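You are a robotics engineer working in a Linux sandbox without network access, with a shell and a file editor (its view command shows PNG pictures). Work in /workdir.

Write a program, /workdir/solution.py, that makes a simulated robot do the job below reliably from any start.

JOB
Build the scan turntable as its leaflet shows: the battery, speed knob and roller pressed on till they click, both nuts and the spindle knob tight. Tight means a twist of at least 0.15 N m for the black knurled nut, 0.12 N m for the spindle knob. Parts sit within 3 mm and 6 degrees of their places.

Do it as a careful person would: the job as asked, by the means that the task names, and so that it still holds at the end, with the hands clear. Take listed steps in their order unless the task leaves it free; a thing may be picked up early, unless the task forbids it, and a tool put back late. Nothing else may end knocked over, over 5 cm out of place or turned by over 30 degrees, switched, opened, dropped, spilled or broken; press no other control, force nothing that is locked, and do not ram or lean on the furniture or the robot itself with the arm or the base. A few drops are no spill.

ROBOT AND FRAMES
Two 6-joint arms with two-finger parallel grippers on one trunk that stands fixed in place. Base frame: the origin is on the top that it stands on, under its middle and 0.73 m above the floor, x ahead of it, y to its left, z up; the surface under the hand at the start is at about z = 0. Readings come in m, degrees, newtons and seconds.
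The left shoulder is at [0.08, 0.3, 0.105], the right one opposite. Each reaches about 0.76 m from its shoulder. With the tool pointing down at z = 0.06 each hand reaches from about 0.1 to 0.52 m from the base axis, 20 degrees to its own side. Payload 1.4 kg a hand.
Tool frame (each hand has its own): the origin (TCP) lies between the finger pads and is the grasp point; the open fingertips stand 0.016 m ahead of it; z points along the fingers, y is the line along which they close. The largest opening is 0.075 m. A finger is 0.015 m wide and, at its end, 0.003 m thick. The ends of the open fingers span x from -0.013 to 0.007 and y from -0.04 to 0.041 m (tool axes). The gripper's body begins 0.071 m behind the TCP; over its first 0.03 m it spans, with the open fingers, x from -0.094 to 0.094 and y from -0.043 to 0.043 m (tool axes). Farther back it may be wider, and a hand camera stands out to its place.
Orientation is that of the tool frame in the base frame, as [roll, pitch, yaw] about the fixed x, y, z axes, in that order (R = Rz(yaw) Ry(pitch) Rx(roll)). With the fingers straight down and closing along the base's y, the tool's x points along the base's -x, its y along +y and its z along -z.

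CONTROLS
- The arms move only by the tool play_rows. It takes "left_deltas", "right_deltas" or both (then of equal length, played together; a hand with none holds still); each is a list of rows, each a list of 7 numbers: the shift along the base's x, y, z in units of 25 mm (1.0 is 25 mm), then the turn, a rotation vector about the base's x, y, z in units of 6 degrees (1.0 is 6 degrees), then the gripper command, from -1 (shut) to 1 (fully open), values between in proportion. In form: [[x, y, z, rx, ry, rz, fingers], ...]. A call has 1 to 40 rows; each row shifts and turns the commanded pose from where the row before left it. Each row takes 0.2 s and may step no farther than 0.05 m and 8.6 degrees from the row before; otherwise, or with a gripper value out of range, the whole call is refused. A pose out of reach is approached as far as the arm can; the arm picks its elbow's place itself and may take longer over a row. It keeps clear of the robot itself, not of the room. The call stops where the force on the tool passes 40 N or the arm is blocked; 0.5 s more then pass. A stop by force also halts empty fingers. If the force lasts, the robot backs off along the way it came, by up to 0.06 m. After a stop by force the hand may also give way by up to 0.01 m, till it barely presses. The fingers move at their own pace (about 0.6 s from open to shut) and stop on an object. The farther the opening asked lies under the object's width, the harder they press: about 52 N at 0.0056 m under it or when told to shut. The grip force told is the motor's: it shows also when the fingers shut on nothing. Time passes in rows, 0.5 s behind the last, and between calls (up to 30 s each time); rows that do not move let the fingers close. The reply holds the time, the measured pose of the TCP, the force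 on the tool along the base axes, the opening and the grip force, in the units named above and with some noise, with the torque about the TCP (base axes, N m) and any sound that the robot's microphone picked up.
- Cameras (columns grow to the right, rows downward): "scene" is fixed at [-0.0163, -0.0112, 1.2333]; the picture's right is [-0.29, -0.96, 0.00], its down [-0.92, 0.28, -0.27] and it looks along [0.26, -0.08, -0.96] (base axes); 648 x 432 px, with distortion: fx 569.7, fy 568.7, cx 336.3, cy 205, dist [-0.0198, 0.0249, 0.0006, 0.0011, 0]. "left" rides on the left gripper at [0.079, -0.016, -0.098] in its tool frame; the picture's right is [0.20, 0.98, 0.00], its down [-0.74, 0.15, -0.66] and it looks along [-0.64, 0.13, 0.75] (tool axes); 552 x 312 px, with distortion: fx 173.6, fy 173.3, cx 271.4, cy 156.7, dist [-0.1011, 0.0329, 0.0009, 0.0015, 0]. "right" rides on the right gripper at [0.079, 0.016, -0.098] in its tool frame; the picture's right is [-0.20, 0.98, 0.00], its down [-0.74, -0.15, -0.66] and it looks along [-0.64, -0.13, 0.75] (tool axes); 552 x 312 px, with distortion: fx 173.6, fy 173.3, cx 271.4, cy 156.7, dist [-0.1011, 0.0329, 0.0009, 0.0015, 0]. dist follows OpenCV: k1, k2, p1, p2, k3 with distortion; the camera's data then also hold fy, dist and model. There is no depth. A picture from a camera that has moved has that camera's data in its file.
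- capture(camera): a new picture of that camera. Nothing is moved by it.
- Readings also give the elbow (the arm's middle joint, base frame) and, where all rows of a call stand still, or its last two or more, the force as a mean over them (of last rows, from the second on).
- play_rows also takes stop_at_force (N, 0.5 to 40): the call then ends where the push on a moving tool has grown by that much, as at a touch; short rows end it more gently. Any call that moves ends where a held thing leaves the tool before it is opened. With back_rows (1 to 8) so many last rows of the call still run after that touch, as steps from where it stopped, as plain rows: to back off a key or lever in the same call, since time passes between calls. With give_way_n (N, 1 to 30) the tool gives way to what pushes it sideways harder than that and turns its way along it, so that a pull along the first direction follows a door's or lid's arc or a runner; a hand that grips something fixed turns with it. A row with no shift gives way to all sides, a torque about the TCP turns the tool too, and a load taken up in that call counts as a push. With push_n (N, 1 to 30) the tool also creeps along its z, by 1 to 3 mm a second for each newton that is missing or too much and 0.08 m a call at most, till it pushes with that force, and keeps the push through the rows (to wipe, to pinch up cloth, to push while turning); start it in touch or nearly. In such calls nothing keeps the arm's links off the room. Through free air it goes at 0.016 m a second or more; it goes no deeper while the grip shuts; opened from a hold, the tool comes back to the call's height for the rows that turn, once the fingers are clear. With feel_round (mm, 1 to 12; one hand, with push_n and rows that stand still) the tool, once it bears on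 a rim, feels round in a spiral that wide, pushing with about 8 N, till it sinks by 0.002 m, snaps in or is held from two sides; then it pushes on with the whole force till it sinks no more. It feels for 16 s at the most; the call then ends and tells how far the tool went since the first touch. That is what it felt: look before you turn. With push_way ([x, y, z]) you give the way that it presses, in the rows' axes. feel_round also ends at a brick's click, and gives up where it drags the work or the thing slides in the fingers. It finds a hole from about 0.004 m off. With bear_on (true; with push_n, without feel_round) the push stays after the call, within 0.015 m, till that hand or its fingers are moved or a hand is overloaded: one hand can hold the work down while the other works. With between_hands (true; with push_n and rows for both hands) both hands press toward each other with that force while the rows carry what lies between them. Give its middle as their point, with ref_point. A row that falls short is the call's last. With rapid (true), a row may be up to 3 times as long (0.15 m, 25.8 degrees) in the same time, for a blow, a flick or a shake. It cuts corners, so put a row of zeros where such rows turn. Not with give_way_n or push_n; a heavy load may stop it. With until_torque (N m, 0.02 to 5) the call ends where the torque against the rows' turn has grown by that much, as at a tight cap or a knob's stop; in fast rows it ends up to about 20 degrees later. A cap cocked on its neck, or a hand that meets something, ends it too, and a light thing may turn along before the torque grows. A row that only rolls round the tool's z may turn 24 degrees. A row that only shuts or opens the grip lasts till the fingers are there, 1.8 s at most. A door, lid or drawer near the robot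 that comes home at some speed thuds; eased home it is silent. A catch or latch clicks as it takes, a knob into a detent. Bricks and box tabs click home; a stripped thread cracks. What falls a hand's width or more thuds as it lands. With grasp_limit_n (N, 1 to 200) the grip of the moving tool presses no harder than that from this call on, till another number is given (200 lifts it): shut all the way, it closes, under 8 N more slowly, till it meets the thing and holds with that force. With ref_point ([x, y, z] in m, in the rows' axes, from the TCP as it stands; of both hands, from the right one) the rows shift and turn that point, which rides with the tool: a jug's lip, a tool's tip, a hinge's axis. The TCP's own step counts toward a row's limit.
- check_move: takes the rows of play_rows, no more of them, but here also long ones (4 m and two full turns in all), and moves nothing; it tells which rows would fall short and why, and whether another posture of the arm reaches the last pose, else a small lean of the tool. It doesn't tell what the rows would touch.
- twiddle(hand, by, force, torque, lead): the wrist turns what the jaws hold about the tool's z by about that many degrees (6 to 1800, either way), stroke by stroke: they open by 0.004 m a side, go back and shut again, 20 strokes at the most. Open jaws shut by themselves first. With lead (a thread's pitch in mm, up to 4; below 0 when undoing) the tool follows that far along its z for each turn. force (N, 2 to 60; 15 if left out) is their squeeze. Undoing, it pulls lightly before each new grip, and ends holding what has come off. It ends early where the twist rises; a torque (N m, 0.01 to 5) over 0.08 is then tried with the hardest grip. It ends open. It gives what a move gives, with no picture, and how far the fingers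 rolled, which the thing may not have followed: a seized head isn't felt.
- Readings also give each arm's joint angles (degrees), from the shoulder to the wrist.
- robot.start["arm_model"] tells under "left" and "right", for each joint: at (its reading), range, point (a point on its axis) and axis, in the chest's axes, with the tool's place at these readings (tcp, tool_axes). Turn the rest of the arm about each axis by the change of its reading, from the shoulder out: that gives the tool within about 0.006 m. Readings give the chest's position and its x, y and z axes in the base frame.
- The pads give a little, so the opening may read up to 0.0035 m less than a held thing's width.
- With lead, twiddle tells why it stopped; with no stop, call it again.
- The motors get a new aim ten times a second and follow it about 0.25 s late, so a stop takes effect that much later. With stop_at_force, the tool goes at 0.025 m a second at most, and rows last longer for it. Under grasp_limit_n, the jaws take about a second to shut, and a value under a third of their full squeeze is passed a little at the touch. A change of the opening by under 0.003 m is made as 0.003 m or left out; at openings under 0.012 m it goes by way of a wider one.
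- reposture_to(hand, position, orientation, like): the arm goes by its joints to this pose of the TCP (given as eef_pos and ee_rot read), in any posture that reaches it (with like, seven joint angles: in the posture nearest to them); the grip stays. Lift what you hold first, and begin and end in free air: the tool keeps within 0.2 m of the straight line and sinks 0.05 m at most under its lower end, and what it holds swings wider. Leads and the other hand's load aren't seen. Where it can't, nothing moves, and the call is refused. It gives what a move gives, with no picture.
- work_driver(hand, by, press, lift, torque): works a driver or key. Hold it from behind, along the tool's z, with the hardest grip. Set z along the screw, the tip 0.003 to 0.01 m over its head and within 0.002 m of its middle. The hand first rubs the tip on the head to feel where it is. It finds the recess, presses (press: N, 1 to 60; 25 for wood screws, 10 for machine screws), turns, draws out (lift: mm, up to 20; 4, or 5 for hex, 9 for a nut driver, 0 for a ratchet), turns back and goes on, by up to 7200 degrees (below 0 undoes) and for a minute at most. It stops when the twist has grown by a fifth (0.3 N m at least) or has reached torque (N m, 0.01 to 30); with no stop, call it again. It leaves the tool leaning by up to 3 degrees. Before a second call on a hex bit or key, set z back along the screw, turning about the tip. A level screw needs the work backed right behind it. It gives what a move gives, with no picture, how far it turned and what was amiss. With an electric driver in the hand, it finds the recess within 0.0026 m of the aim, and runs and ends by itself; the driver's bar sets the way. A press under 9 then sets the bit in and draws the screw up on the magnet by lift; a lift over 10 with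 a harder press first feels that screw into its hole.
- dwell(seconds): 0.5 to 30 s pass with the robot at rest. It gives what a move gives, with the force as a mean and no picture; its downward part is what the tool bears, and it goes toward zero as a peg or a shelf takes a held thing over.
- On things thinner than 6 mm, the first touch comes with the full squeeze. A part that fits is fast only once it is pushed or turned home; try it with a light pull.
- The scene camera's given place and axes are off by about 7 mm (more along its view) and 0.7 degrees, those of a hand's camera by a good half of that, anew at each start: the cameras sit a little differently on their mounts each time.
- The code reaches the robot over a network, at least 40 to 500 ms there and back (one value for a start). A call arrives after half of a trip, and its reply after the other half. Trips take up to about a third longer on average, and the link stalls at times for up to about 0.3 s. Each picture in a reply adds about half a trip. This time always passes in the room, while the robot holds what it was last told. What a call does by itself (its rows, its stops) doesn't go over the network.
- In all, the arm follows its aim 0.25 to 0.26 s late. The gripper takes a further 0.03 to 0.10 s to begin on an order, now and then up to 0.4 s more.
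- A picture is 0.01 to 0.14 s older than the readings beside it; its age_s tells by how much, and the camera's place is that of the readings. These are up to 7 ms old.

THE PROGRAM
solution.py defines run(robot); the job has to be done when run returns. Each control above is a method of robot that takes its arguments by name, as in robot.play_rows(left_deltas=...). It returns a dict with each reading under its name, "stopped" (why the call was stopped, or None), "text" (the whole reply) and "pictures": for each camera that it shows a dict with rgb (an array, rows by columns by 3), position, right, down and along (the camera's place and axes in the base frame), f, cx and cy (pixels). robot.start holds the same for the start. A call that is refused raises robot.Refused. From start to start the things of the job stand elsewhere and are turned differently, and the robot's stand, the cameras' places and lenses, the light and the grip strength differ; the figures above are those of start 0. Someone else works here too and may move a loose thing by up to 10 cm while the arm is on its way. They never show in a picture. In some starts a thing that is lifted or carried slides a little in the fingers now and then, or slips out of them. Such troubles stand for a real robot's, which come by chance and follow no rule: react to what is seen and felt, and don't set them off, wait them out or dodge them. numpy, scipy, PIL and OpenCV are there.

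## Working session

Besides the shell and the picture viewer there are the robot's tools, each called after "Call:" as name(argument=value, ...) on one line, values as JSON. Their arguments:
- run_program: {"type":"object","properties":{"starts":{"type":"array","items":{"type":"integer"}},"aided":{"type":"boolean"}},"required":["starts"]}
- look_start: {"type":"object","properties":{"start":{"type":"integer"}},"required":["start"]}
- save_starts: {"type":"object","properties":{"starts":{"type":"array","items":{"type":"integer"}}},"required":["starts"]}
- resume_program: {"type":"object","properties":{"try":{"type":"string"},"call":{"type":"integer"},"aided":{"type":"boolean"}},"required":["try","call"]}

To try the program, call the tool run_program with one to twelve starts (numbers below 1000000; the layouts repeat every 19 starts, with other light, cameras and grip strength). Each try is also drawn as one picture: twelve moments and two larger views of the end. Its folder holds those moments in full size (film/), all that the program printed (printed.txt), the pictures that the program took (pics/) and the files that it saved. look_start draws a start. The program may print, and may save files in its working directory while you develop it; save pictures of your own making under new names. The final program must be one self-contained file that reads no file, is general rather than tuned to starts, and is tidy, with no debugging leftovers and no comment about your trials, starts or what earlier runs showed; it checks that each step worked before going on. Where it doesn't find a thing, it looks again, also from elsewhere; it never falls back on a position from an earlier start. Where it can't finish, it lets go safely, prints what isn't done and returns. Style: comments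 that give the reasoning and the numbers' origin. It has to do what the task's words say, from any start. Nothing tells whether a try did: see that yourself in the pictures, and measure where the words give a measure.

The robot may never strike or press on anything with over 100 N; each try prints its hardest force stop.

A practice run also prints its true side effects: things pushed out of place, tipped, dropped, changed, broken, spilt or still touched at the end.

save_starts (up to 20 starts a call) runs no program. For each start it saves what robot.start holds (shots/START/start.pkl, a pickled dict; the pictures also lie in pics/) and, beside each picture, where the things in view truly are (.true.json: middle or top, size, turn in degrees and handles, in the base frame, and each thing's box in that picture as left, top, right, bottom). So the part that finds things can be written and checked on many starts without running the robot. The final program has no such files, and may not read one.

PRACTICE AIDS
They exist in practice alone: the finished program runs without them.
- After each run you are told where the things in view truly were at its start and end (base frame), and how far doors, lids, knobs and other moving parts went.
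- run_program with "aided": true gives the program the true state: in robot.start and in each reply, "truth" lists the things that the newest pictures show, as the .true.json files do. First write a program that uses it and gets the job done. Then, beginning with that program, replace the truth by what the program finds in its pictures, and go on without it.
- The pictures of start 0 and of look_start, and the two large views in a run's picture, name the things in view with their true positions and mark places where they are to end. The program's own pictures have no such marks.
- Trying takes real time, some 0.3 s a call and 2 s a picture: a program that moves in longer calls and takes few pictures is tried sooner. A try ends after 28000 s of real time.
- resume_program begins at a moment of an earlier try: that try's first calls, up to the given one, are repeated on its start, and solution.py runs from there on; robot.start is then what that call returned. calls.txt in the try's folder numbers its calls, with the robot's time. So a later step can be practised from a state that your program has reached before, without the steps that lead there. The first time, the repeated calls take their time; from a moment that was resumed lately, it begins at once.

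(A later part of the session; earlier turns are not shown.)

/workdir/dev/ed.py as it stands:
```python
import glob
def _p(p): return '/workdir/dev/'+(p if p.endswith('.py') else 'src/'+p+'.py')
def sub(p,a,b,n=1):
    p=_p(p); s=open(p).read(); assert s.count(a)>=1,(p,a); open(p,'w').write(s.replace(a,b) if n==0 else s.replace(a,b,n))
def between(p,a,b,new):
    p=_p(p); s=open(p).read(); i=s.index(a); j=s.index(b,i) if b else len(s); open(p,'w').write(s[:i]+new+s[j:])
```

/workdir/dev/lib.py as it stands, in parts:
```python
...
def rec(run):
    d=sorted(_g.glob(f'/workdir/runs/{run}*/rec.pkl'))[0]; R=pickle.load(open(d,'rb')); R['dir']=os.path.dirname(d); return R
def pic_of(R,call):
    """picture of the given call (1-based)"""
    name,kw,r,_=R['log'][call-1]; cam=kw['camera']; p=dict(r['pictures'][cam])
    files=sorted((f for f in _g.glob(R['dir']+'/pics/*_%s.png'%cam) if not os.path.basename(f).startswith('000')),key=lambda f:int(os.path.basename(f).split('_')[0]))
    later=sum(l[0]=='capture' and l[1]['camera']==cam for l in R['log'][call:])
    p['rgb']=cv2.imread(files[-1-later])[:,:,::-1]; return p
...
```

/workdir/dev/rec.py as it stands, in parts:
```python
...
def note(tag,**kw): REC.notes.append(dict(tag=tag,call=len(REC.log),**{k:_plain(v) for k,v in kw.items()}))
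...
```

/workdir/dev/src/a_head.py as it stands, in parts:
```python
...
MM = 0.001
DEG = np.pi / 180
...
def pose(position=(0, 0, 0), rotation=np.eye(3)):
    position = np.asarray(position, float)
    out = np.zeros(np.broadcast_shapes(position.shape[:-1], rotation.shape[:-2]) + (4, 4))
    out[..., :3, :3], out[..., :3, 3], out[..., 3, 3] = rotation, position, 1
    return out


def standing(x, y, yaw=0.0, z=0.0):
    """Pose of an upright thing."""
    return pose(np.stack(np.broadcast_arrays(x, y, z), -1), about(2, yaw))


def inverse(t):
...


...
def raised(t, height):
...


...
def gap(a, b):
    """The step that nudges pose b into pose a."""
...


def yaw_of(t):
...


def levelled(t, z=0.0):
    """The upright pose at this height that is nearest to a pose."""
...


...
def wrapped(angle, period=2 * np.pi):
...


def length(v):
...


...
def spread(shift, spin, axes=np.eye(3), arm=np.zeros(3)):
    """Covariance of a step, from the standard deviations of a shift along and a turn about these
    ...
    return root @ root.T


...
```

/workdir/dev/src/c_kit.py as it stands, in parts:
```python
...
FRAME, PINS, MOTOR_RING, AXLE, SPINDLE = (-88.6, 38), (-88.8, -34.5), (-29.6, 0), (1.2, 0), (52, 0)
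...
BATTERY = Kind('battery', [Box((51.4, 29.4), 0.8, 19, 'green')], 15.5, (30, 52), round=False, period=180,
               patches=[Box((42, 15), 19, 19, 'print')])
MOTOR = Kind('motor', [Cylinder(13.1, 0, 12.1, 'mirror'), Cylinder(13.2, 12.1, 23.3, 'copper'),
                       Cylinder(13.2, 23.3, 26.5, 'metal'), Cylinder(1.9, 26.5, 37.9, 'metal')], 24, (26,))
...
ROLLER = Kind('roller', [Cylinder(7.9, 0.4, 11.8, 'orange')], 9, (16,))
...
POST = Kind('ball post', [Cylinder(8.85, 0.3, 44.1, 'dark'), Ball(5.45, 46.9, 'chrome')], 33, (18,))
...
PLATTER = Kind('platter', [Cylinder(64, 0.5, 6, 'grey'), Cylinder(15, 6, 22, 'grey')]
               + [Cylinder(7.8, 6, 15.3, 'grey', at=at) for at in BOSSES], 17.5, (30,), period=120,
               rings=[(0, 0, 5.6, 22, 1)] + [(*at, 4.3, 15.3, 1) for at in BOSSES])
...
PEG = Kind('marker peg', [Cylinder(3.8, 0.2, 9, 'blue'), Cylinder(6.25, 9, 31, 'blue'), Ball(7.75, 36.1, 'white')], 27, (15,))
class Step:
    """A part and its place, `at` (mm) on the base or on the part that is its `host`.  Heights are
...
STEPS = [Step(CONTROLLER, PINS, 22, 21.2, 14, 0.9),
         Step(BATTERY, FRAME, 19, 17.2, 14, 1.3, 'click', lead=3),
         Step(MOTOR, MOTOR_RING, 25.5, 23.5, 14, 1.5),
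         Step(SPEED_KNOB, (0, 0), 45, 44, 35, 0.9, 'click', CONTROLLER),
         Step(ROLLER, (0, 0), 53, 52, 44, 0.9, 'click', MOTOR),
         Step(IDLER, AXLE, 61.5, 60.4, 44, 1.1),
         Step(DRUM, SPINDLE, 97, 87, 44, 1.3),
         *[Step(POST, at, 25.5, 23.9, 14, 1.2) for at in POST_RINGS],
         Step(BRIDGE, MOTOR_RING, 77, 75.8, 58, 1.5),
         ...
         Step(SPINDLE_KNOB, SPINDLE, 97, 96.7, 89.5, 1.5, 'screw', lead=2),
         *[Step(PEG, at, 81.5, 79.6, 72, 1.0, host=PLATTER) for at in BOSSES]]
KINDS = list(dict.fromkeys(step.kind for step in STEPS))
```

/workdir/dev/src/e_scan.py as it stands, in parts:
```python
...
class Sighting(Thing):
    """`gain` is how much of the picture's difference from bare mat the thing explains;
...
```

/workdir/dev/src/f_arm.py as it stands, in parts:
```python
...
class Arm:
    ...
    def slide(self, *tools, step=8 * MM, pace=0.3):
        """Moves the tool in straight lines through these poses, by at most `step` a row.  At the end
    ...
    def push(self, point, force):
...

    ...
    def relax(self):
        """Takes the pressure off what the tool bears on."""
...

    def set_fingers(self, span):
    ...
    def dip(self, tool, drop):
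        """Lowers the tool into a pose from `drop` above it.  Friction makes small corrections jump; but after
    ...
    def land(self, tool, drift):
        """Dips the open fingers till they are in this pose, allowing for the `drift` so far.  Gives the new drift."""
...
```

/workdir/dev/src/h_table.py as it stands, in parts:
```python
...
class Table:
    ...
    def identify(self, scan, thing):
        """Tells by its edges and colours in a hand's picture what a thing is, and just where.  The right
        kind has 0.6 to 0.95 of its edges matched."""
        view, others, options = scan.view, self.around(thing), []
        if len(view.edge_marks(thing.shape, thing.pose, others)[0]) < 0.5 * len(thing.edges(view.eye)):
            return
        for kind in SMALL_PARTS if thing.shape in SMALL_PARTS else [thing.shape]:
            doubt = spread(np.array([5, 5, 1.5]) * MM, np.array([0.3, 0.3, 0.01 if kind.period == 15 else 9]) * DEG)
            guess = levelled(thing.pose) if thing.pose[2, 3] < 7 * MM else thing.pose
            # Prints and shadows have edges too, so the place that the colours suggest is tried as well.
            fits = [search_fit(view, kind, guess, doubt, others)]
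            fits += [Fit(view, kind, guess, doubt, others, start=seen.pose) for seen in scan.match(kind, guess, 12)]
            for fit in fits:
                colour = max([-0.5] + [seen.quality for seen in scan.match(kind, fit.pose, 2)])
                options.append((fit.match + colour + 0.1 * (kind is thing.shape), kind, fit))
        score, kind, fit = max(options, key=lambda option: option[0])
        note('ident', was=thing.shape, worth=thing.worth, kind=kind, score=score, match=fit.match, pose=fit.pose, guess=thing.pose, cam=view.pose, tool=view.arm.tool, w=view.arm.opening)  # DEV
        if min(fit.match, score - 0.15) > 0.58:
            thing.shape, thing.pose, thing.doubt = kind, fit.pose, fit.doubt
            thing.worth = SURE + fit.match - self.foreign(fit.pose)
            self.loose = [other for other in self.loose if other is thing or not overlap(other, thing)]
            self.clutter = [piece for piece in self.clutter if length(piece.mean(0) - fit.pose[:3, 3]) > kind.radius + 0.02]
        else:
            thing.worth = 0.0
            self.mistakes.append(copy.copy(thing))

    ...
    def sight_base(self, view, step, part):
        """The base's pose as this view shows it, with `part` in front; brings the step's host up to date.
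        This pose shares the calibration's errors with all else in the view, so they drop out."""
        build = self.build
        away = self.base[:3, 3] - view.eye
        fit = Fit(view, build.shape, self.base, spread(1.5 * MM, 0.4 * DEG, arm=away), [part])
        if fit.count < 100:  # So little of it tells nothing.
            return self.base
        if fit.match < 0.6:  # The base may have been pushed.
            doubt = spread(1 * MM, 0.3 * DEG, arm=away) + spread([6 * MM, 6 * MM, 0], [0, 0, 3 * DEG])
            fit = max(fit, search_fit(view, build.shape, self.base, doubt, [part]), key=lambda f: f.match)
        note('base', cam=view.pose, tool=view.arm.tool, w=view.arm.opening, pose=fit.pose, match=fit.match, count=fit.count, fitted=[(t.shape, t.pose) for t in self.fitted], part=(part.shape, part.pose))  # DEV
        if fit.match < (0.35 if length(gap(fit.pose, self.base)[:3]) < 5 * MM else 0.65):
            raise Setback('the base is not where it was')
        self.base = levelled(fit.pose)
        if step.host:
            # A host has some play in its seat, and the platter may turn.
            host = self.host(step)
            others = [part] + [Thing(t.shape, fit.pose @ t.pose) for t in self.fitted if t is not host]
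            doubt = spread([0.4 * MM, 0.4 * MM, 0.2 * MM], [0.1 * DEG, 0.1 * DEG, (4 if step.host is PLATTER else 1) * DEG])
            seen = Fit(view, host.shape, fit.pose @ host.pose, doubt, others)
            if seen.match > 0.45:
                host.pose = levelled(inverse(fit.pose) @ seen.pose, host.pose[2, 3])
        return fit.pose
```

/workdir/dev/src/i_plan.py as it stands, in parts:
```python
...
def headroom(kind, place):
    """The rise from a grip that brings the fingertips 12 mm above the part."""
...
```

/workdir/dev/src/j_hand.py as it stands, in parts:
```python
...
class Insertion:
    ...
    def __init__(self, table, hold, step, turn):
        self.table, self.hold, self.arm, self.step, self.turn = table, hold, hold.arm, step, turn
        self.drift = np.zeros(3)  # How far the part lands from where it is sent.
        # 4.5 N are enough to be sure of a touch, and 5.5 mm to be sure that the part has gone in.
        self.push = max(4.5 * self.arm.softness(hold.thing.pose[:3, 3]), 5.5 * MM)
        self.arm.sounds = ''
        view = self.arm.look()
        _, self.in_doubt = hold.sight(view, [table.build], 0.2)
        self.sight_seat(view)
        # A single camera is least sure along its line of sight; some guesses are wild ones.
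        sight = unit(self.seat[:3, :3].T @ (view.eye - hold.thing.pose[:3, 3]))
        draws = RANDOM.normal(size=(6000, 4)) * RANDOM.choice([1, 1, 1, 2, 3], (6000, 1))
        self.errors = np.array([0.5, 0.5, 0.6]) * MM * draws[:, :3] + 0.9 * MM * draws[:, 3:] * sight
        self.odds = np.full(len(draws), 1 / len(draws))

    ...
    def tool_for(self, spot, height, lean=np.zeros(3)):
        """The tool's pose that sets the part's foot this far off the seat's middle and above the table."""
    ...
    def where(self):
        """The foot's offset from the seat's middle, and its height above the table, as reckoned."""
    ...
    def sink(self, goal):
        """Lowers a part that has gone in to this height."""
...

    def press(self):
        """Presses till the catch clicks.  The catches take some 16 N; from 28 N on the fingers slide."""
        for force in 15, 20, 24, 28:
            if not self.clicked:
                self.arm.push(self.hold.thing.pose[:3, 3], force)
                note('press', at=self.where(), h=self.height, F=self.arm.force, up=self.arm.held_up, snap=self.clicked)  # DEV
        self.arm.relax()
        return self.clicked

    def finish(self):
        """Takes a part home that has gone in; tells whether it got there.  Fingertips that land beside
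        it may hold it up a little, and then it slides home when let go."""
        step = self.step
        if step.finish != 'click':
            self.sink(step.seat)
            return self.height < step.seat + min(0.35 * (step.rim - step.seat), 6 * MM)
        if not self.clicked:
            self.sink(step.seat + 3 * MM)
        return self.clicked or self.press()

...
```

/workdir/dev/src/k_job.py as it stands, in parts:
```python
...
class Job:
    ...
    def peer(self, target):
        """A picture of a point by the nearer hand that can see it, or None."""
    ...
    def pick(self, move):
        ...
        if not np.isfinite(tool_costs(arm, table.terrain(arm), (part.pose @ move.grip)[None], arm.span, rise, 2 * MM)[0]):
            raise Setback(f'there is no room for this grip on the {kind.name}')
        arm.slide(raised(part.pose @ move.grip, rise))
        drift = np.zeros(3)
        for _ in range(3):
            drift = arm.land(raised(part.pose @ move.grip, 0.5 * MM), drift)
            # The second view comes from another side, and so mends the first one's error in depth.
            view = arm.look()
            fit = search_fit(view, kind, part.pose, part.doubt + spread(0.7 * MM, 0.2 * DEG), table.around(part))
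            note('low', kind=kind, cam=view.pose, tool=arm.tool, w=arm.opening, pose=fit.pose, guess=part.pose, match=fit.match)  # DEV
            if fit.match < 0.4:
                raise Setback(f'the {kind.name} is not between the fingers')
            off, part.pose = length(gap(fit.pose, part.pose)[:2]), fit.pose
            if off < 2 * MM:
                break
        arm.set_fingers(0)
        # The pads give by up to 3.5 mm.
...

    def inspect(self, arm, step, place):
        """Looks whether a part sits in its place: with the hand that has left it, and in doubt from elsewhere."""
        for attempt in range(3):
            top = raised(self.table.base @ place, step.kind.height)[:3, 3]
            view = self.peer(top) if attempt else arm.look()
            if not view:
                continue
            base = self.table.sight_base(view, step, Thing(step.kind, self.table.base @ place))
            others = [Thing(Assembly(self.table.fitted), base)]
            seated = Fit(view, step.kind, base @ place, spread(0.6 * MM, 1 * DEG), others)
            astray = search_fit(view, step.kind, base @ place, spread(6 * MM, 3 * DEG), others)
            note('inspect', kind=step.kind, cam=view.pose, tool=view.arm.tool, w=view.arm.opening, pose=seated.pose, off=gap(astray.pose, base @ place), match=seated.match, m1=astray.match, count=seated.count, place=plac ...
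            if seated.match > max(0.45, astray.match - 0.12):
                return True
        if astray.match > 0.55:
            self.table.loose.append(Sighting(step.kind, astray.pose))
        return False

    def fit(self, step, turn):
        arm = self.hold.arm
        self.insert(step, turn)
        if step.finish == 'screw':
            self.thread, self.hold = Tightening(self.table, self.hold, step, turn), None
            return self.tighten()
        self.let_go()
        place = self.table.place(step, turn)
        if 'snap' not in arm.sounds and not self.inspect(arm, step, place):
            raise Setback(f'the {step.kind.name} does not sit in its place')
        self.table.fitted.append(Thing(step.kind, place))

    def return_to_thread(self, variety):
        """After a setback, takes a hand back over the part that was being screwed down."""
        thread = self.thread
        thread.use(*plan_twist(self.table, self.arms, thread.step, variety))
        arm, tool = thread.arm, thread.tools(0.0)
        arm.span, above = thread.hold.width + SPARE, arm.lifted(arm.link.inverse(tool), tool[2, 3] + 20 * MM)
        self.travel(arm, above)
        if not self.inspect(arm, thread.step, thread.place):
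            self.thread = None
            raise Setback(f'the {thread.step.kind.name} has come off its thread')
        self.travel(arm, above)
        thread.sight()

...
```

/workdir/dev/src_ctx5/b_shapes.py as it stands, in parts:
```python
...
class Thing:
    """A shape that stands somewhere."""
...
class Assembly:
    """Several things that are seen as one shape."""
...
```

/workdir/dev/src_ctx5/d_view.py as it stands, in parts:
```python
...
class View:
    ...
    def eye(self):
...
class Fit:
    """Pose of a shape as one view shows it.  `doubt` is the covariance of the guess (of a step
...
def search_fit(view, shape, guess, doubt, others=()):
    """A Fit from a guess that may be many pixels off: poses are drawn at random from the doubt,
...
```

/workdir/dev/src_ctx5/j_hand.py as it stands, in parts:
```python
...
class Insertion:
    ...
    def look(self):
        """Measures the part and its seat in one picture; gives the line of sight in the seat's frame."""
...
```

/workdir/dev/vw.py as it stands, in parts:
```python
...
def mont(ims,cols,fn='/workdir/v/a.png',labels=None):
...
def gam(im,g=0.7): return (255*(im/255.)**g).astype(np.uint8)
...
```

```bash
cd /workdir/dev; python t73.py $(ls ../runs | grep -E '^0(2[5-9]|3)') 2>&1 | cut -c1-220; sed -n 1,94p src/e_kin.py
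```

```text
027_start0 709 spindle knob right move at 687 stopped in row 4 (right hand): the held thing left the tool; from [ 0.271 -0.201  0.   ]
    704 6 rows t 1568.8 [0.4081, -0.2762, 0.1201] 0.0316 [0.7, 0.2, 9.8] None
    705 14 rows t 1572.2 [0.41, -0.2747, 0.1201] 0.0316 [0.1, 1.4, 8.8] None
    706 2 rows t 1573.3 [0.41, -0.274, 0.1208] 0.0316 [2.2, 1.4, 2.2] None
    707 31 rows t 1580.4 [0.4085, -0.2737, 0.1232] 0.0496 [-1.7, 0.5, -0.1] None
    708 1 rows t 1581.5 [0.4095, -0.2741, 0.1236] 0.0315 [-0.4, -1.2, 0.5] None
    709 5 rows t 1583.2 [0.4005, -0.2758, 0.1253] 0.0 [-0.5, -0.8, 0.1] None
027_start5 712 spindle knob right move at 681 stopped in row 1 (right hand): the held thing left the tool; from [0.204 0.07  0.004]
    707 14 rows t 1444.9 [0.4127, -0.0821, 0.1211] 0.032 [-2.5, -1.9, 5.0] None
    708 2 rows t 1445.9 [0.4127, -0.0819, 0.1227] 0.032 [1.3, 2.5, 2.0] None
    709 31 rows t 1453.0 [0.4198, -0.089, 0.1276] 0.0499 [1.2, 1.3, 1.3] None
    710 1 rows t 1454.0 [0.4149, -0.0853, 0.1255] 0.0499 [-3.7, -2.7, -1.5] None
    711 1 rows t 1454.8 [0.4154, -0.086, 0.1255] 0.0499 [0.5, 0.1, 0.3] None
    712 1 rows t 1455.8 [0.4139, -0.0876, 0.1299] 0.0 [0.5, 1.4, 1.0] None
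Traceback (most recent call last):
  File "/workdir/dev/t73.py", line 4, in <module>
    R=rec(run); L=R['log']
  File "/workdir/dev/lib.py", line 16, in rec
    d=sorted(_g.glob(f'/workdir/runs/{run}*/rec.pkl'))[0]; R=pickle.load(open(d,'rb')); R['dir']=os.path.dirname(d); return R
      ~~~~~~~~~~~~~~~~~~~~~~~~~~~~~~~~~~~~~~~~~~~~~~~~^^^
IndexError: list index out of range


# ---------------------------------------------------------------------------
# An arm's geometry.
# ---------------------------------------------------------------------------

JOINTS = [0, 1, 3, 4, 5, 6]  # The readings' third joint is a fixed dummy.
TOOL_DOWN = np.diag([-1.0, 1.0, -1.0])


class Linkage:
    """Joint angles to tool pose and back.  The arm swings about an upright axis, pitches about
    three parallel ones, and ends in two wrist axes that cross, so there is a closed form."""

    def __init__(self, model, chest):
        self.stand, self.zero = np.eye(4), np.radians(model['at'])[JOINTS]
        self.low, self.high = np.radians(model['range'])[JOINTS].T
        self.points = np.array(model['point'])[JOINTS] + chest
        self.axes = unit(np.array(model['axis'])[JOINTS])
        left, _, right = np.linalg.svd(np.array(model['tool_axes']).T)
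        self.tool = pose(np.add(model['tcp'], chest), left @ right)
        # Restate it all for the posture in which the arm points ahead and the tool straight down.
        square = self.zero * [0, 1, 1, 1, 0, 0] + [0, 0, 0, 0, np.pi / 2, 0]
        pointing = self.forward(square)[:3, 2]
        square[3] += np.arctan2(pointing[0], -pointing[2])
        self.tool, self.points, axes = self.frames(square)
        self.zero, self.axes = square, np.round(axes)
        self.points[:, 1] = self.points[0, 1]
        self.points[4] = self.points[5] = [*self.points[5, :2], self.points[4, 2]]

    def amended(self, offsets, stand, longer):
        """The same arm with offsets in its joints, standing elsewhere, and with its tool shifted."""
        out = copy.copy(self)
        out.zero, out.stand, out.tool = self.zero - offsets, stand, self.tool @ pose(longer)
        return out

    def frames(self, q):
        """The tool's pose, and a point on and the direction of each joint's axis."""
        spins = turn((q - self.zero)[..., None] * self.axes)
        t, points, axes = self.stand, [], []
        for i, (point, axis) in enumerate(zip(self.points, self.axes)):
            t = t @ pose(point - spins[..., i, :, :] @ point, spins[..., i, :, :])
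            points.append(carry(t, point[None])[..., 0, :])
            axes.append(t[..., :3, :3] @ axis)
        return t @ self.tool, np.stack(points, -2), np.stack(axes, -2)

    def forward(self, q):
        return self.frames(q)[0]

    def jacobian(self, q, point=None):
        """Step of the tool (about the TCP or a given point) for each joint's turn."""
        tool, points, axes = self.frames(q)
        point = tool[..., None, :3, 3] if point is None else point
        return np.swapaxes(np.concatenate([np.cross(axes, point - points), axes], -1), -1, -2)

    def inverse(self, tool):
        """Joint angles with the elbow up; not a number where the arm is too short."""
        motion = inverse(self.stand) @ tool @ inverse(self.tool)
        wrist = carry(motion, self.points[4:5])[..., 0, :] - self.points[0] * [1, 1, 0]
        swing = np.arctan2(wrist[..., 1], wrist[..., 0])
        rest = about(2, -swing) @ motion[..., :3, :3]  # = Ry(pitch) Rx(tip) Rz(roll)
        pitch = np.arctan2(rest[..., 0, 2], rest[..., 2, 2])
        tip = -np.arcsin(np.clip(rest[..., 1, 2], -1, 1))
        roll = np.arctan2(rest[..., 1, 0], rest[..., 1, 1])
        # In the arm's plane a point is x - iz, so that a pitch multiplies it by exp(i pitch).
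        shoulder, elbow, fist, cross = (p[0] - 1j * p[2] for p in self.points[1:5])
        upper, fore = elbow - shoulder, fist - elbow
        goal = (self.points[0, 0] + length(wrist[..., :2]) - 1j * wrist[..., 2]
                - (cross - fist) * np.exp(1j * pitch) - shoulder)
        cosine = (np.abs(goal) ** 2 - abs(upper) ** 2 - abs(fore) ** 2) / (2 * abs(upper) * abs(fore))
        bend = np.arccos(np.where(np.abs(cosine) < 1, cosine, np.nan)) - np.angle(fore / upper)
        with np.errstate(invalid='ignore'):
            lift = np.angle(goal / (upper + fore * np.exp(1j * bend)))
        turns = np.stack([swing, lift, bend, pitch - lift - bend, tip, roll], -1)
        return self.zero + turns * self.axes.sum(1)

    def room(self, q):
        """Angle to the nearest end of a joint's range."""
        return np.nan_to_num(np.minimum(q - self.low, self.high - q).min(-1), nan=-1)


# A finger's cross-sections in the tool frame, from its tip back, as measured in the hand camera's
# pictures (mm): z; far and near x; inner and outer y, counted from the gripping face.
FINGER = np.array([[14, -3.5, 6.8, 0, 2.7], [9, -8.6, 7.6, 0.1, 3.2], [-3, -19.3, 7.6, 0.3, 5.2],
                   [-16, -29.1, 8.4, 0.6, 7.2], [-37, -46.8, 9, 1.6, 15.4], [-57, -57, 8.8, 1.8, 23.6],
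                   [-87, -62, 9, 2, 26]]) * MM


def finger_corners(side, opening):
    """Corners of the sections of the finger on the -y or +y side."""
    return np.array([[[x, side * (opening / 2 + y), s[0]] for x in s[1:3] for y in s[3:5]] for s in FINGER])


class FingerOutline:
```

```bash
cd /workdir/dev; python t73.py $(ls ../runs/03*/rec.pkl | cut -d/ -f3) 2>&1 | cut -c1-200
```

```text
031_start25 78 battery right move at 65 stopped in row 14 (right hand): the held thing left the tool from [ 0.244  0.07  -0.   ]
    74 1 rows t 189.5 [0.2456, 0.0637, 0.0258] 0.0292 [0.3, 0.3, 3.2] None
    75 4 rows t 190.9 [0.2448, 0.0611, 0.0343] 0.0292 [-0.5, -0.8, -1.4] None
    78 14 rows t 194.8 [0.3636, -0.0915, 0.1463] 0.0 [1.4, 1.4, 1.4] None
   after [([0.502, -0.146, 0.026], 90)]
031_start28 358 bridge left move at 349 stopped in row 1 (left hand): the held thing left the tool;  from [ 0.244  0.262 -0.   ]
    353 7 rows t 673.0 [0.2434, 0.2604, 0.0187] 0.0449 [0.9, 1.2, 0.7] None
    355 1 rows t 674.3 [0.2433, 0.2605, 0.0185] 0.025 [0.9, -0.7, 3.3] None
    356 4 rows t 675.7 [0.2431, 0.2614, 0.0328] 0.0252 [0.4, 0.0, -1.7] None
    358 16 rows t 676.4 [0.2428, 0.2614, 0.0377] 0.0 [0.7, 0.2, -1.6] None
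   after [([0.243, 0.261, 0.005], 0)]
032_start29 1031 marker peg right move at 1021 stopped in row 6 (right hand): the held thing left the tool; from [ 0.247 -0.035 -0.001]
    1026 7 rows t 2374.4 [0.2486, -0.037, 0.0371] 0.0343 [0.5, 0.6, 1.2] None
    1028 1 rows t 2375.5 [0.2486, -0.037, 0.0367] 0.0141 [-0.1, 0.1, 2.2] None
    1029 4 rows t 2376.9 [0.249, -0.0378, 0.0482] 0.0141 [-0.1, -0.1, -0.7] None
    1031 12 rows t 2379.2 [0.3087, -0.0505, 0.1375] 0.0 [0.2, 0.1, -0.1] None
   after [([0.276, -0.165, 0.022], 0), ([0.252, -0.033, 0.007], 87), ([0.195, -0.346, 0.022], 0)]
032_start37 807 platter right move at 797 stopped in row 4 (right hand): the held thing left the tool; from [ 0.495 -0.358 -0.   ]
    802 7 rows t 2078.8 [0.492, -0.3541, 0.0273] 0.0481 [2.2, 0.0, 0.9] None
    804 1 rows t 2080.9 [0.4918, -0.3548, 0.0263] 0.0286 [2.1, -0.5, 3.3] None
    805 4 rows t 2082.6 [0.4886, -0.3555, 0.0361] 0.0286 [-0.3, 0.5, -2.2] None
    807 15 rows t 2085.0 [0.4934, -0.357, 0.0928] 0.0 [-1.5, 0.2, -2.3] None
   after [([0.492, -0.359, 0.011], 0)]
```

```bash
cd /workdir/dev; cp -r src src_bak11; python - <<'E'
from ed import *
sub('c_kit',"Step(BATTERY, FRAME, 19, 17.2,","Step(BATTERY, FRAME, 20.5, 18.6,")
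sub('c_kit',"Step(MOTOR, MOTOR_RING, 25.5, 23.5,","Step(MOTOR, MOTOR_RING, 26.5, 25.2,")
sub('c_kit',"Step(ROLLER, (0, 0), 53, 52,","Step(ROLLER, (0, 0), 53.5, 53.0,")
sub('c_kit',"Step(POST, at, 25.5, 23.9,","Step(POST, at, 26.5, 25.1,")
sub('c_kit',"Step(PEG, at, 81.5, 79.6,","Step(PEG, at, 82.5, 81.2,")
sub('h_table',"np.array([5, 5, 1.5]) * MM","np.array([5, 5, 0.8]) * MM")
sub('k_job',"part.doubt + spread(0.7 * MM, 0.2 * DEG)","part.doubt + spread(0.5 * MM, 0.2 * DEG)")
between('h_table',"        if step.host:\n            # A host","        return fit.pose","""        if step.host:
            self.sight_host(view, step, part, fit.pose)
""")
sub('h_table',"""        return fit.pose
""",'''        return fit.pose

    def sight_host(self, view, step, part, base):
        """A host has some play in its seat; the platter turns at a touch, with the pegs that are on it."""
        host = self.host(step)
        riders = [thing for thing in self.fitted if thing.shape in (step.host, step.kind)]
        rig, guess = Assembly(Thing(t.shape, inverse(host.pose) @ t.pose) for t in riders), base @ host.pose
        others = [part] + [Thing(t.shape, base @ t.pose) for t in self.fitted if t not in riders]
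        turns = np.arange(-15, 16, 3) if step.host is PLATTER else np.zeros(1)
        doubt = spread([0.4 * MM, 0.4 * MM, 0.2 * MM], np.array([0.1, 0.1, 1 + turns.std()]) * DEG)
        seen = max((Fit(view, rig, guess, doubt, others, start=start) for start in guess @ standing(0, 0, turns * DEG)),
                   key=lambda fit: fit.match)
        if seen.match > 0.45:
            change = levelled(inverse(base) @ seen.pose, host.pose[2, 3]) @ inverse(host.pose)
            for thing in riders:
                thing.pose = change @ thing.pose
''')
sub('j_hand',"""        self.arm.sounds = ''
        view = self.arm.look()
""","""        self.arm.sounds = ''
        self.arm.dip(self.arm.sent, 8 * MM)  # So the joints' backlash is taken up as it will be in each try.
        view = self.arm.look()
""")
sub('j_hand',"np.array([0.5, 0.5, 0.6]) * MM * draws[:, :3] + 0.9 * MM * draws[:, 3:] * sight","np.array([0.8, 0.8, 0.7]) * MM * draws[:, :3] + 1 * MM * draws[:, 3:] * sight")
between('j_hand',"    def press(self):","    def finish(self):",'''    def press_with(self, *forces):
        for force in forces:
            if not self.clicked:
                self.arm.push(self.hold.thing.pose[:3, 3], force)
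                note('press', at=self.where(), h=self.height, F=self.arm.force, up=self.arm.held_up, snap=self.clicked)  # DEV
        self.arm.relax()

    def press(self):
        """Presses till the catch clicks.  The catches take some 16 N, but a part that is held a little askew
        binds, and from 25 N on the fingers slide.  Then it is let go, and pressed on its top with shut fingers."""
        arm, hold, tool = self.arm, self.hold, self.arm.tool
        self.press_with(15, 20, 24)
        if not self.clicked:
            clear, span = headroom(hold.kind, hold.thing.pose), hold.width + 12 * MM
            for opening, rise in (span, clear), (0, 0):
                arm.set_fingers(opening)
                arm.rise(rise)
            arm.dip(raised(tool, clear - 15 * MM), 10 * MM)
            self.press_with(15, 22, 28, 34)
            arm.rise(15 * MM)
            if not self.clicked:
                arm.set_fingers(span)
                arm.land(tool, np.zeros(3))
                arm.set_fingers(0)
        return self.clicked

    def square_platter(self):
        """The platter may have turned; the peg that has gone in leads it back to how the leaflet shows it."""
        table, step = self.table, self.step
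        spot = (inverse(self.seat) @ table.base @ standing(*(np.array(SPINDLE) * MM + step.at)))[:2, 3]
        if length(spot - self.where()[:2]) > 2 * MM:
            self.arm.slide(self.tool_for(spot, self.where()[2]), step=1 * MM)

''')
E
sed -n '/def finish/,/def feel_rim/p' src/j_hand.py
```

```text
    def finish(self):
        """Takes a part home that has gone in; tells whether it got there.  Fingertips that land beside
        it may hold it up a little, and then it slides home when let go."""
        step = self.step
        if step.finish != 'click':
            self.sink(step.seat)
            return self.height < step.seat + min(0.35 * (step.rim - step.seat), 6 * MM)
        if not self.clicked:
            self.sink(step.seat + 3 * MM)
        return self.clicked or self.press()

    def feel_rim(self):
```

```bash
cd /workdir/dev; python - <<'E'
from ed import *
between('j_hand',"        arm, hold, tool = self.arm, self.hold, self.arm.tool\n        self.press_with(15, 20, 24)","            arm.dip(raised(tool, clear",'''        arm, hold = self.arm, self.hold
        self.press_with(15, 20, 24)
        if not self.clicked:
            tool, clear, span = arm.tool, headroom(hold.kind, hold.thing.pose), hold.width + 12 * MM
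            arm.set_fingers(span)
            arm.rise(clear)
            arm.set_fingers(0)
''')
between('j_hand',"        table, step = self.table, self.step\n        spot =","        if length(spot - self.where()[:2]) > 2",'''        platter = self.table.host(self.step).pose
        square = platter @ standing(0, 0, -wrapped(yaw_of(platter), PLATTER.period * DEG))
        spot = (inverse(self.table.place(self.step, self.turn)) @ square @ standing(*self.step.at))[:2, 3]
''')
sub('j_hand',"""            self.sink(step.seat)
            return self.height <""","""            self.sink(step.seat)
            if step.host is PLATTER:
                self.square_platter()
            return self.height <""")
between('k_job',"    def inspect(self, arm, step, place):","    def fit(self",'''    def inspect(self, arm, step, turn, height):
        """Looks whether a part sits in its place, at this height: with the hand that has left it, and in
        doubt from elsewhere."""
        table = self.table
        place = lambda base: base @ levelled(table.place(step, turn), height)
        for attempt in range(3):
            view = self.peer(raised(place(table.base), step.kind.height)[:3, 3]) if attempt else arm.look()
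            if not view:
                continue
            base = table.sight_base(view, step, Thing(step.kind, place(table.base)))
            others = [Thing(Assembly(table.fitted), base)]
            seated = Fit(view, step.kind, place(base), spread(0.6 * MM, 1 * DEG), others)
            astray = search_fit(view, step.kind, place(base), spread(6 * MM, 3 * DEG), others)
            note('inspect', kind=step.kind, cam=view.pose, tool=view.arm.tool, w=view.arm.opening, pose=seated.pose, off=gap(astray.pose, place(base)), match=seated.match, m1=astray.match, count=seated.count)  # DEV
            if seated.match > max(0.45, astray.match - 0.12):
                return True
        if astray.match > 0.55:
            table.loose.append(Sighting(step.kind, astray.pose))
        return False

''')
sub('k_job',"""        place = self.table.place(step, turn)
        if 'snap' not in arm.sounds and not self.inspect(arm, step, place):""","""        if 'snap' not in arm.sounds and not self.inspect(arm, step, turn, step.seat):""")
sub('k_job',"self.table.fitted.append(Thing(step.kind, place))","self.table.fitted.append(Thing(step.kind, self.table.place(step, turn)))")
sub('k_job',"self.inspect(arm, thread.step, thread.place)","self.inspect(arm, thread.step, thread.turn, thread.place[2, 3])")
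E
python sh.py 032_start24 79 300 stock ident setback move | cut -c1-260 | head -70
```

```text
81 stock idl195(110,180) rol18(238,514) dru69(471,301) rol98(241,-112) Skn200(209,68) nut27(299,421) Skn15(476,415) Skn17(626,423) nut89(289,-117) kno12(454,459) peg87(192,-109) kno18(388,459) pos65(131,-162) bri89(427,145) pla87(452,-258) rol16(249,455) dru7(
84 ident nut 0.27 > nut s1.15 m0.46 [292.5 420.3  -0.4] d [-7.  -1.  -0.4]
84 ident nut 0.01 >  post s1.23 m0.71 [289.2 434.7   6.2] d [-6.6 14.9  6.2]
91 ident idler 1.95 > idler s1.80 m0.85 [114.  180.4   1.1] d [ 4.4  0.4 -0.4]
94 ident r peg 0.88 > r peg s1.88 m0.86 [ 221.3 -360.     0.3] d [1.3 0.9 0.3]
97 ident r peg 0.86 > r peg s1.88 m0.87 [ 387.4 -415.     1.1] d [ 5.7 -2.1  1.1]
97 ident  post 0.82 >  post s1.81 m0.91 [ 290.8 -410.1    1. ] d [4.1 0.6 1. ]
100 ident r peg 1.87 > r peg s1.90 m0.88 [ 383.8 -414.2    0.4] d [-3.7  0.8 -0.7]
100 ident  post 0.48 >  post s1.03 m0.44 [ 517.3 -457.5   -0.6] d [-5.5 -0.9 -0.6]
100 ident  knob 0.57 > r peg s1.84 m0.92 [ 384.1 -414.1   -0.3] d [-20.3  -8.1  -0.3]
103 ident  post 0.00 >  knob s0.68 m0.45 [ 526.  -452.6    0.1] d [3.3 3.9 0.1]
106 ident  post 0.65 >  post s1.72 m0.90 [ 131.2 -162.1    0.3] d [-0.1 -0.5  0.3]
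113 ident drum 0.69 > drum s0.62 m0.79 [471.4 299.6   0.4] d [ 0.9 -1.4  0.4]
113 ident  knob 0.15 >  knob s1.01 m0.44 [468.  423.1   0.7] d [-8.   8.   0.7]
113 ident motor 0.83 > motor s1.30 m0.67 [564.4 263.    0.8] d [ 2.6 -0.2  0.8]
117 ident oller 0.98 > oller s2.08 m1.00 [ 241.3 -111.8   -1. ] d [ 0.3  0.2 -1. ]
117 ident nut 0.89 > nut s1.97 m0.96 [ 290.4 -116.7   -1.3] d [ 1.8  0.2 -1.3]
117 ident r peg 0.87 > r peg s1.93 m0.92 [ 193.1 -108.5   -1.6] d [ 1.4  0.6 -1.6]
117 ident nut 0.93 > nut s1.99 m0.96 [298.4 -58.5  -1. ] d [ 0.2  0.4 -1. ]
121 ident ridge 0.89 > ridge s1.70 m0.67 [427.4 142.1  -2.8] d [ 0.1 -2.6 -2.8]
125 ident atter 0.87 > atter s1.66 m0.88 [ 453.1 -256.3    0.6] d [0.9 2.1 0.6]
125 ident  post 0.82 >  post s1.90 m0.96 [ 507.8 -352.    -0. ] d [ 4.6  1.3 -0. ]
129 ident drum 0.00 > drum s1.50 m0.81 [471.9 299.9  -0.1] d [ 1.4 -1.1 -0.1]
129 ident motor 1.67 > motor s1.75 m0.76 [564.6 261.3  -2.2] d [ 0.2 -1.7 -3. ]
133 ident  knob 2.00 >  knob s1.99 m1.00 [208.2  68.3   2.1] d [-0.4  0.6 -0.7]
133 ident  knob 0.94 >  knob s2.03 m0.95 [133.2 -12.1  -1.1] d [-0.8  0.1 -1.1]
136 ident r peg 1.86 > r peg s1.97 m0.94 [ 222.  -364.8   -0.6] d [ 0.7 -4.8 -0.9]
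139 ident atter 1.88 > atter s1.07 m0.92 [ 453.1 -258.2    0.4] d [ 0.  -1.9 -0.2]
139 ident  post 1.96 >  post s1.86 m0.89 [ 507.2 -357.8   -0.9] d [-0.5 -5.8 -0.8]
139 ident  post 0.00 >  knob s0.60 m0.31 [ 503.2 -445.3   -2.9] d [-19.6  11.3  -2.9]
143 ident oller 0.18 > oller s1.04 m0.48 [246.  515.5  -0.1] d [ 8.1  1.2 -0.1]
143 ident oller 0.16 > oller s1.05 m0.51 [245.  457.5   0.6] d [-4.1  2.2  0.6]
143 ident  post 0.32 >  post s1.28 m0.55 [325.8 500.1   3.5] d [1.  3.1 3.5]
143 ident  post 1.31 > nut s1.01 m0.38 [293.4 434.4   1.7] d [ 4.2 -0.3 -4.5]
146 ident oller 0.00 > oller s1.20 m0.60 [246.2 519.5   0.1] d [8.2 5.1 0.1]
146 ident  knob 0.18 >  knob s0.92 m0.39 [391.  465.6   0.1] d [2.8 6.5 0.1]
146 ident oller 0.00 > oller s1.24 m0.65 [247.2 456.2   0.3] d [-1.9  0.8  0.3]
146 ident  knob 0.30 >  knob s1.29 m0.62 [390.2 430.5  -0.6] d [ 0.6 -1.5 -0.6]
146 ident  post 0.00 > nut s1.27 m0.62 [289.6 432.7  -0.4] d [ 0.4 -2.  -6.6]
149 ident  knob 0.00 >  knob s0.91 m0.30 [478.  413.8   0.1] d [ 2.  -1.4  0.1]
149 ident  knob 0.12 >  knob s1.06 m0.51 [456.  464.    0.7] d [1.9 5.  0.7]
149 ident  knob 0.00 >  knob s0.92 m0.52 [393.6 464.   -0.6] d [ 5.4  4.8 -0.6]
149 ident drum 0.07 > drum s0.67 m0.36 [491.8 492.8   0.7] d [7.2 1.6 0.7]
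149 ident  knob 1.24 >  knob s0.72 m0.67 [392.2 433.1  -0.7] d [ 1.9  2.7 -0.1]
152 ident  knob 0.17 >  knob s0.69 m0.25 [640.4 422.7   1.5] d [14.8 -0.2  1.5]
155 ident  knob 0.00 >  knob s1.58 m0.78 [483.7 414.6   0.6] d [ 7.7 -0.6  0.6]
155 ident  knob 0.00 >  knob s1.04 m0.58 [462.6 459.7   0.8] d [8.4 0.8 0.8]
155 ident  knob 0.00 >  knob s1.14 m0.54 [385.8 466.6  -0.5] d [-2.4  7.4 -0.5]
155 ident drum 0.00 > drum s0.92 m0.35 [492.6 494.2  -0.3] d [ 8.1  3.  -0.3]
155 ident  post 0.00 > nut s1.20 m0.52 [309.7 500.5  -1.9] d [-15.    3.6  -1.9]
155 ident  knob 0.00 >  knob s1.26 m0.48 [395.  430.7   0.5] d [4.7 0.2 1.1]
158 ident idler 1.85 > idler s1.79 m0.83 [112.2 178.4  -0.3] d [-1.9 -2.1 -1.4]
164 ident  knob 2.00 >  knob s1.91 m0.93 [209.6  69.5   0.6] d [ 1.4  1.2 -1.5]
171 ident atter 1.92 > atter s1.74 m0.86 [ 453.1 -257.3   -0.6] d [ 0.   0.9 -1. ]
174 setback no loose battery is to be seen
179 stock idl183(112,178) rol120(246,519) dru181(472,300) rol200(241,-112) Skn193(210,70) Skn146(484,415) Skn0(626,423) nut196(290,-117) kno118(463,460) peg192(193,-108) kno0(388,459) pos190(131,-162) bri167(427,142) pla186(453,-257) rol125(247,456) dru0(485,4
182 ident  post 1.89 >  post s1.75 m0.91 [ 503.  -352.1   -0.5] d [-4.3  5.6  0.4]
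182 ident  post 0.00 >  post s0.66 m0.39 [ 533.7 -469.3   -0.3] d [ 10.9 -12.7  -0.3]
186 ident nut 1.23 > nut s1.31 m0.50 [288.4 443.8   1.2] d [-1.3 11.1  1.7]
194 ident idler 1.83 > idler s1.19 m0.98 [107.6 179.2   2.1] d [-4.6  0.8  2.4]
197 ident  post 1.91 >  post s1.86 m0.93 [ 288.6 -413.1    0.5] d [-2.2 -3.  -0.4]
200 ident  post 1.93 >  post s1.80 m0.89 [ 282.2 -412.8   -1.6] d [-6.4  0.2 -2.1]
200 ident r peg 1.92 > r peg s1.42 m0.90 [ 379.7 -415.6    0.3] d [-4.4 -1.5  0.6]
203 ident  post 1.90 >  post s1.88 m0.93 [ 132.5 -159.9   -0.2] d [ 1.3  2.2 -0.5]
210 ident  knob 0.00 >  knob s0.90 m0.36 [632.6 425.5   1.1] d [7.  2.5 1.1]
213 ident  knob 1.18 >  knob s0.64 m0.38 [459.1 465.    1.1] d [-3.5  5.2  0.3]
213 ident  knob 0.00 >  knob s0.70 m0.44 [384.5 446.5  -0.8] d [ -3.7 -12.6  -0.8]
213 ident drum 0.00 > drum s0.58 m0.25 [488.  500.3   1.4] d [3.4 9.1 1.4]
213 ident  post 0.00 >  post s1.21 m0.54 [315.  507.    7.5] d [-9.7 10.   7.5]
213 ident  knob 0.00 >  knob s0.65 m0.40 [384.9 445.1   0.9] d [-5.3 14.6  1.5]
```

```bash
cd /workdir/dev; python - <<'E'
from lib import *
R=rec('032_start24')
for c in (81,179,296,):
  for cc in range(c-3,c+6):
    if R['log'][cc-1][0]=='capture' and R['log'][cc-1][1]['camera']=='scene':
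        print(cc,[(t['centre'],t['yaw']) for t in R['log'][cc-1][2]['truth'] if 'batt' in t['name'] or 'base' in t['name']])
for n in R['notes']:
    if n['tag'] in('ident',) and 'batt' in n['kind']+n['was']: print(n['call'],n['worth'],n['score'],n['match'],n['pose'][:3,3])
    if n['tag']=='stock' and n['call']<310: print(n['call'],[(k,w,p[:3,3]) for k,p,w in n['loose'] if k=='battery'],np.array(n['clutter'])[:,:2].tolist() if len(n['clutter']) else '')
    if n['tag'] in('move','setback') and n['call']<310: print(n['call'],n['tag'],n.get('kind'),n.get('pose',np.eye(4))[:3,3],n.get('text'))
mont([cv2.resize(gam(pic_of(R,81)['rgb']),None,fx=2,fy=2,interpolation=cv2.INTER_CUBIC)],1)
E
```

```text
81 [([0.407, -0.045, 0.048], -90.0), ([0.324, 0.326, 0.01], 18.0)]
179 [([0.407, -0.045, 0.048], -90.0), ([0.324, 0.326, 0.01], 18.0)]
55 [] [[0.3251917744537738, 0.32622178030556104]]
56 move speed controller [ 0.14  0.09 -0.  ] None
81 [] [[0.32474269652388693, 0.32641423187814395]]
174 setback None [0. 0. 0.] no loose battery is to be seen
179 [] [[0.32482635108871216, 0.326155565701575]]
246 0.49564350084224795 0.9940275224229324 0.44642640669516925 [ 0.33  0.33 -0.  ]
277 setback None [0. 0. 0.] no loose battery is to be seen
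282 [('battery', 0.0, array([0.32, 0.32, 0.  ]))] [[0.2992149090114845, 0.4254994734797579]]
289 0.0 0.6969808653514901 0.276854614563172 [ 0.32  0.31 -0.  ]
289 0.01 1.6425918855357273 0.9330607314239383 [ 0.33  0.33 -0.  ]
290 move battery [ 0.33  0.33 -0.  ] None
292 1.9330607314239383 1.5360162319520754 0.9627369868520169 [ 0.33  0.33 -0.  ]
```

View /workdir/v/a.png

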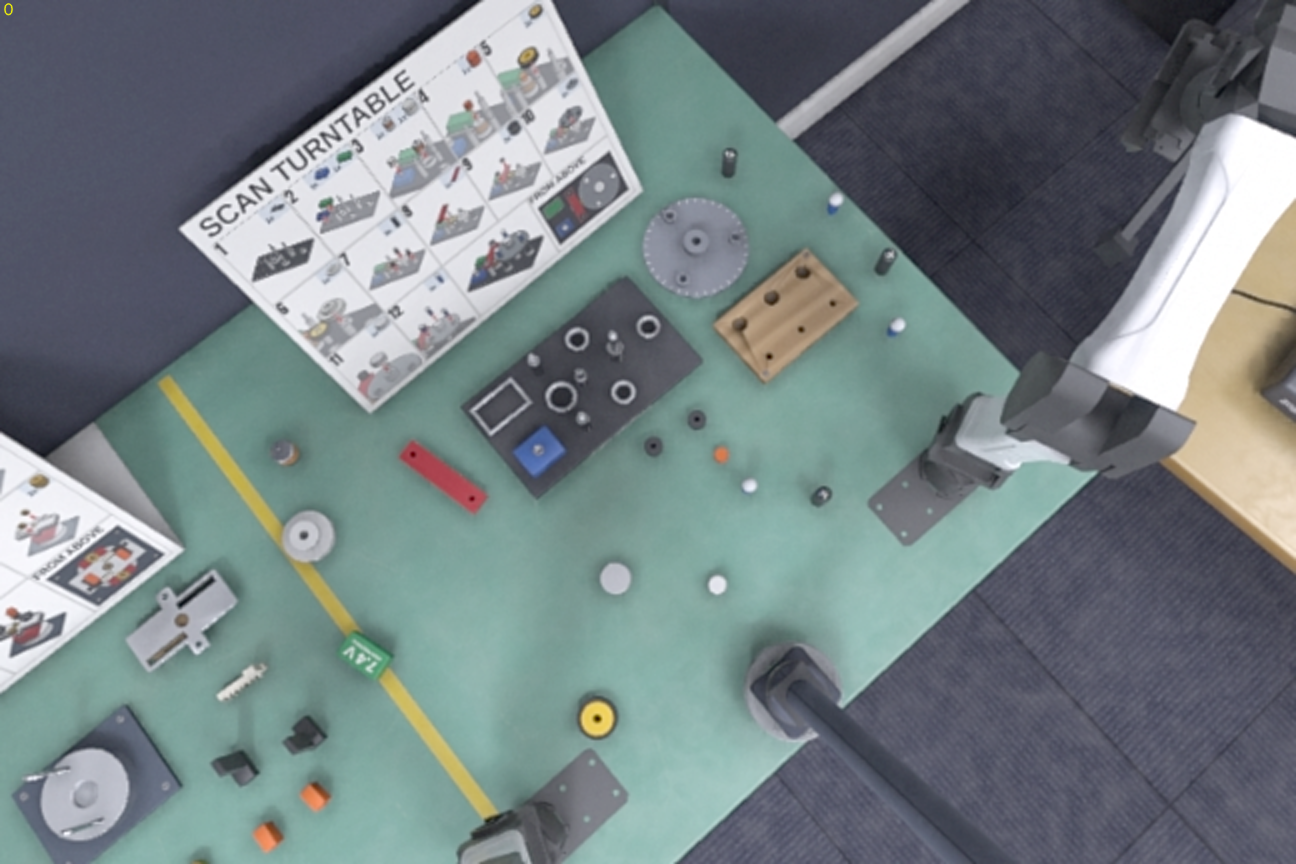

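```bash
cd /workdir/dev; cat t70.py | head -40; cat > t91.py <<'E'
"""stock regression: scene pictures of runs 031/032 at first stock, truth parts' worth"""
from lib import *
import glob
exec(open('y1.py').readline())
from t69 import job_of
E
cat t69.py
```

```text
"""identify again on the recorded hover pictures, against the truth"""
from t69 import *
for run in sys.argv[1:]:
    R=rec(run); J=job_of(R); tb=J.table; tb.fitted=tb.fitted[:1]; A={a.side:a for a in J.arms}; bad=0; n_=0; t0=time.time(); E=[]
    for n in R['notes']:
        if n['tag']!='ident': continue
        L=R['log'][n['call']-1]; v=View(pic_of(R,n['call'])); v.pose=n['cam']; a=A[L[1]['camera']]; v.arm=a
        for piece in hand_pieces(n['w']): v.blank(carry(n['tool'],piece),3)
        th=Sighting(KIND[n['was']],levelled(n['guess'])); tb.loose=[th]; NOTES.clear()
        tb.identify(Scan(v,tb.fixtures+tb.rack+tb.build.pieces),th)
        if not NOTES: continue
        k=NOTES[-1][1]; tr=[t for t in L[2]['truth'] if t['name'] in TNAME]; t=min(tr,key=lambda t:length(np.array(t['centre'][:2])-n['guess'][:2,3]))
        e=(k['pose'][:3,3]-np.r_[t['centre'][:2],0])*1e3; n_+=1
        if length(e)<25 and (TNAME[t['name']] is not k['kind'] or th.worth<1 or length(e)>7): print('  ',n['call'],'true',t['name'],'>',k['kind'].name,'s%.2f m%.2f'%(k['score'],k['match']),e,'| was',n['kind'],'m%.2f'%n['match'],'d %.0f'%(1e3*length(v.eye-k['pose'][:3,3])))
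        elif length(e)>=25 and th.worth>1: print('  ',n['call'],'unlisted >',k['kind'].name,'s%.2f m%.2f'%(k['score'],k['match']),k['pose'][:3,3]*1e3)
    print(run,n_,'%.2f s each'%((time.time()-t0)/n_))
"""true minus reckoned place of the held part at each reply"""
from lib import *
import io,glob
np.set_printoptions(precision=1)
exec(open('y1.py').read().split('def summary')[0]); KIND={k.name:k for k in KINDS}
def job_of(R):
    class U(pickle.Unpickler):
        def persistent_load(s,k): return None if k=='REC' else globals()[k]
    return U(open(sorted(glob.glob(R['dir']+'/ck_*.pkl'))[0],'rb')).load()
def errors(run):
    R=rec(run); J=job_of(R); A={a.side:a for a in J.arms}; N={}
    for n in R['notes']: N.setdefault(n['call'],[]).append(n)
    grip=None; out=[]; prev={}
    for c,L in enumerate(R['log'],1):
        for n in N.get(c,[]):
            if n['tag']=='move': side=n['arm']; k=KIND[n['kind']]; grip=None; first=True
            if n['tag']=='held' and first:
                tr=[t for t in L[2].get('truth',[]) if TNAME.get(t['name']) is k]
                if tr:
                    t=min(tr,key=lambda t:length(np.array(t['centre'])-n['tool'][:3,3])); grip=carry(inverse(n['tool']),np.array([t['centre']])); first=False
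        if L[0]!='play_rows' or not isinstance(L[2],dict): continue
        r=L[2]
        if grip is not None and side+'_deltas' in L[1]:
            a=A[side]; a.read(r)
            if L[1][side+'_deltas'][-1][6]>-.99: grip=None
            else:
                p=carry(a.tool,grip)[0]; tr=[t for t in r.get('truth',[]) if TNAME.get(t['name']) is k]
                if tr:
                    t=min(tr,key=lambda t:length(np.array(t['centre'])-p)); e=(t['centre']-p)*1e3
                    if length(e)<60: out.append((c,side,k.name,prev[side],np.degrees(a.joints),e,len(L[1][side+'_deltas']),np.degrees(a.motors.inverse(a.tool))))
        for s in A: prev[s]=np.array(r[s+'_joint angles'])[JOINTS]
    return out,A
if __name__=='__main__':
  for run in sys.argv[1:]:
    O,A=errors(run); print(run,len(O),{s:(a.link.stand[:3,3]*1e3,np.degrees(a.motors.zero-a.link.zero)) for s,a in A.items()})
    for lo,hi in((0,30),(30,35),(35,40),(40,50),(50,70),(70,150)):
      for s in A:
        E=np.array([o[5] for o in O if lo<=min(o[3][2],o[4][2])<hi and o[1]==s])
        if len(E): print('  ',s[0],lo,len(E),'z mean %.1f sd %.1f min %.1f max %.1f'%(E[:,2].mean(),E[:,2].std(),E[:,2].min(),E[:,2].max()),end=';')
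      print()
    for o in O:
        if abs(o[5][2])>6.5: print('    ',o[0],o[1][0],o[2][-5:],'e %.0f>%.0f true %.0f'%(o[3][2],o[4][2],o[7][2]),o[5],o[6])
```

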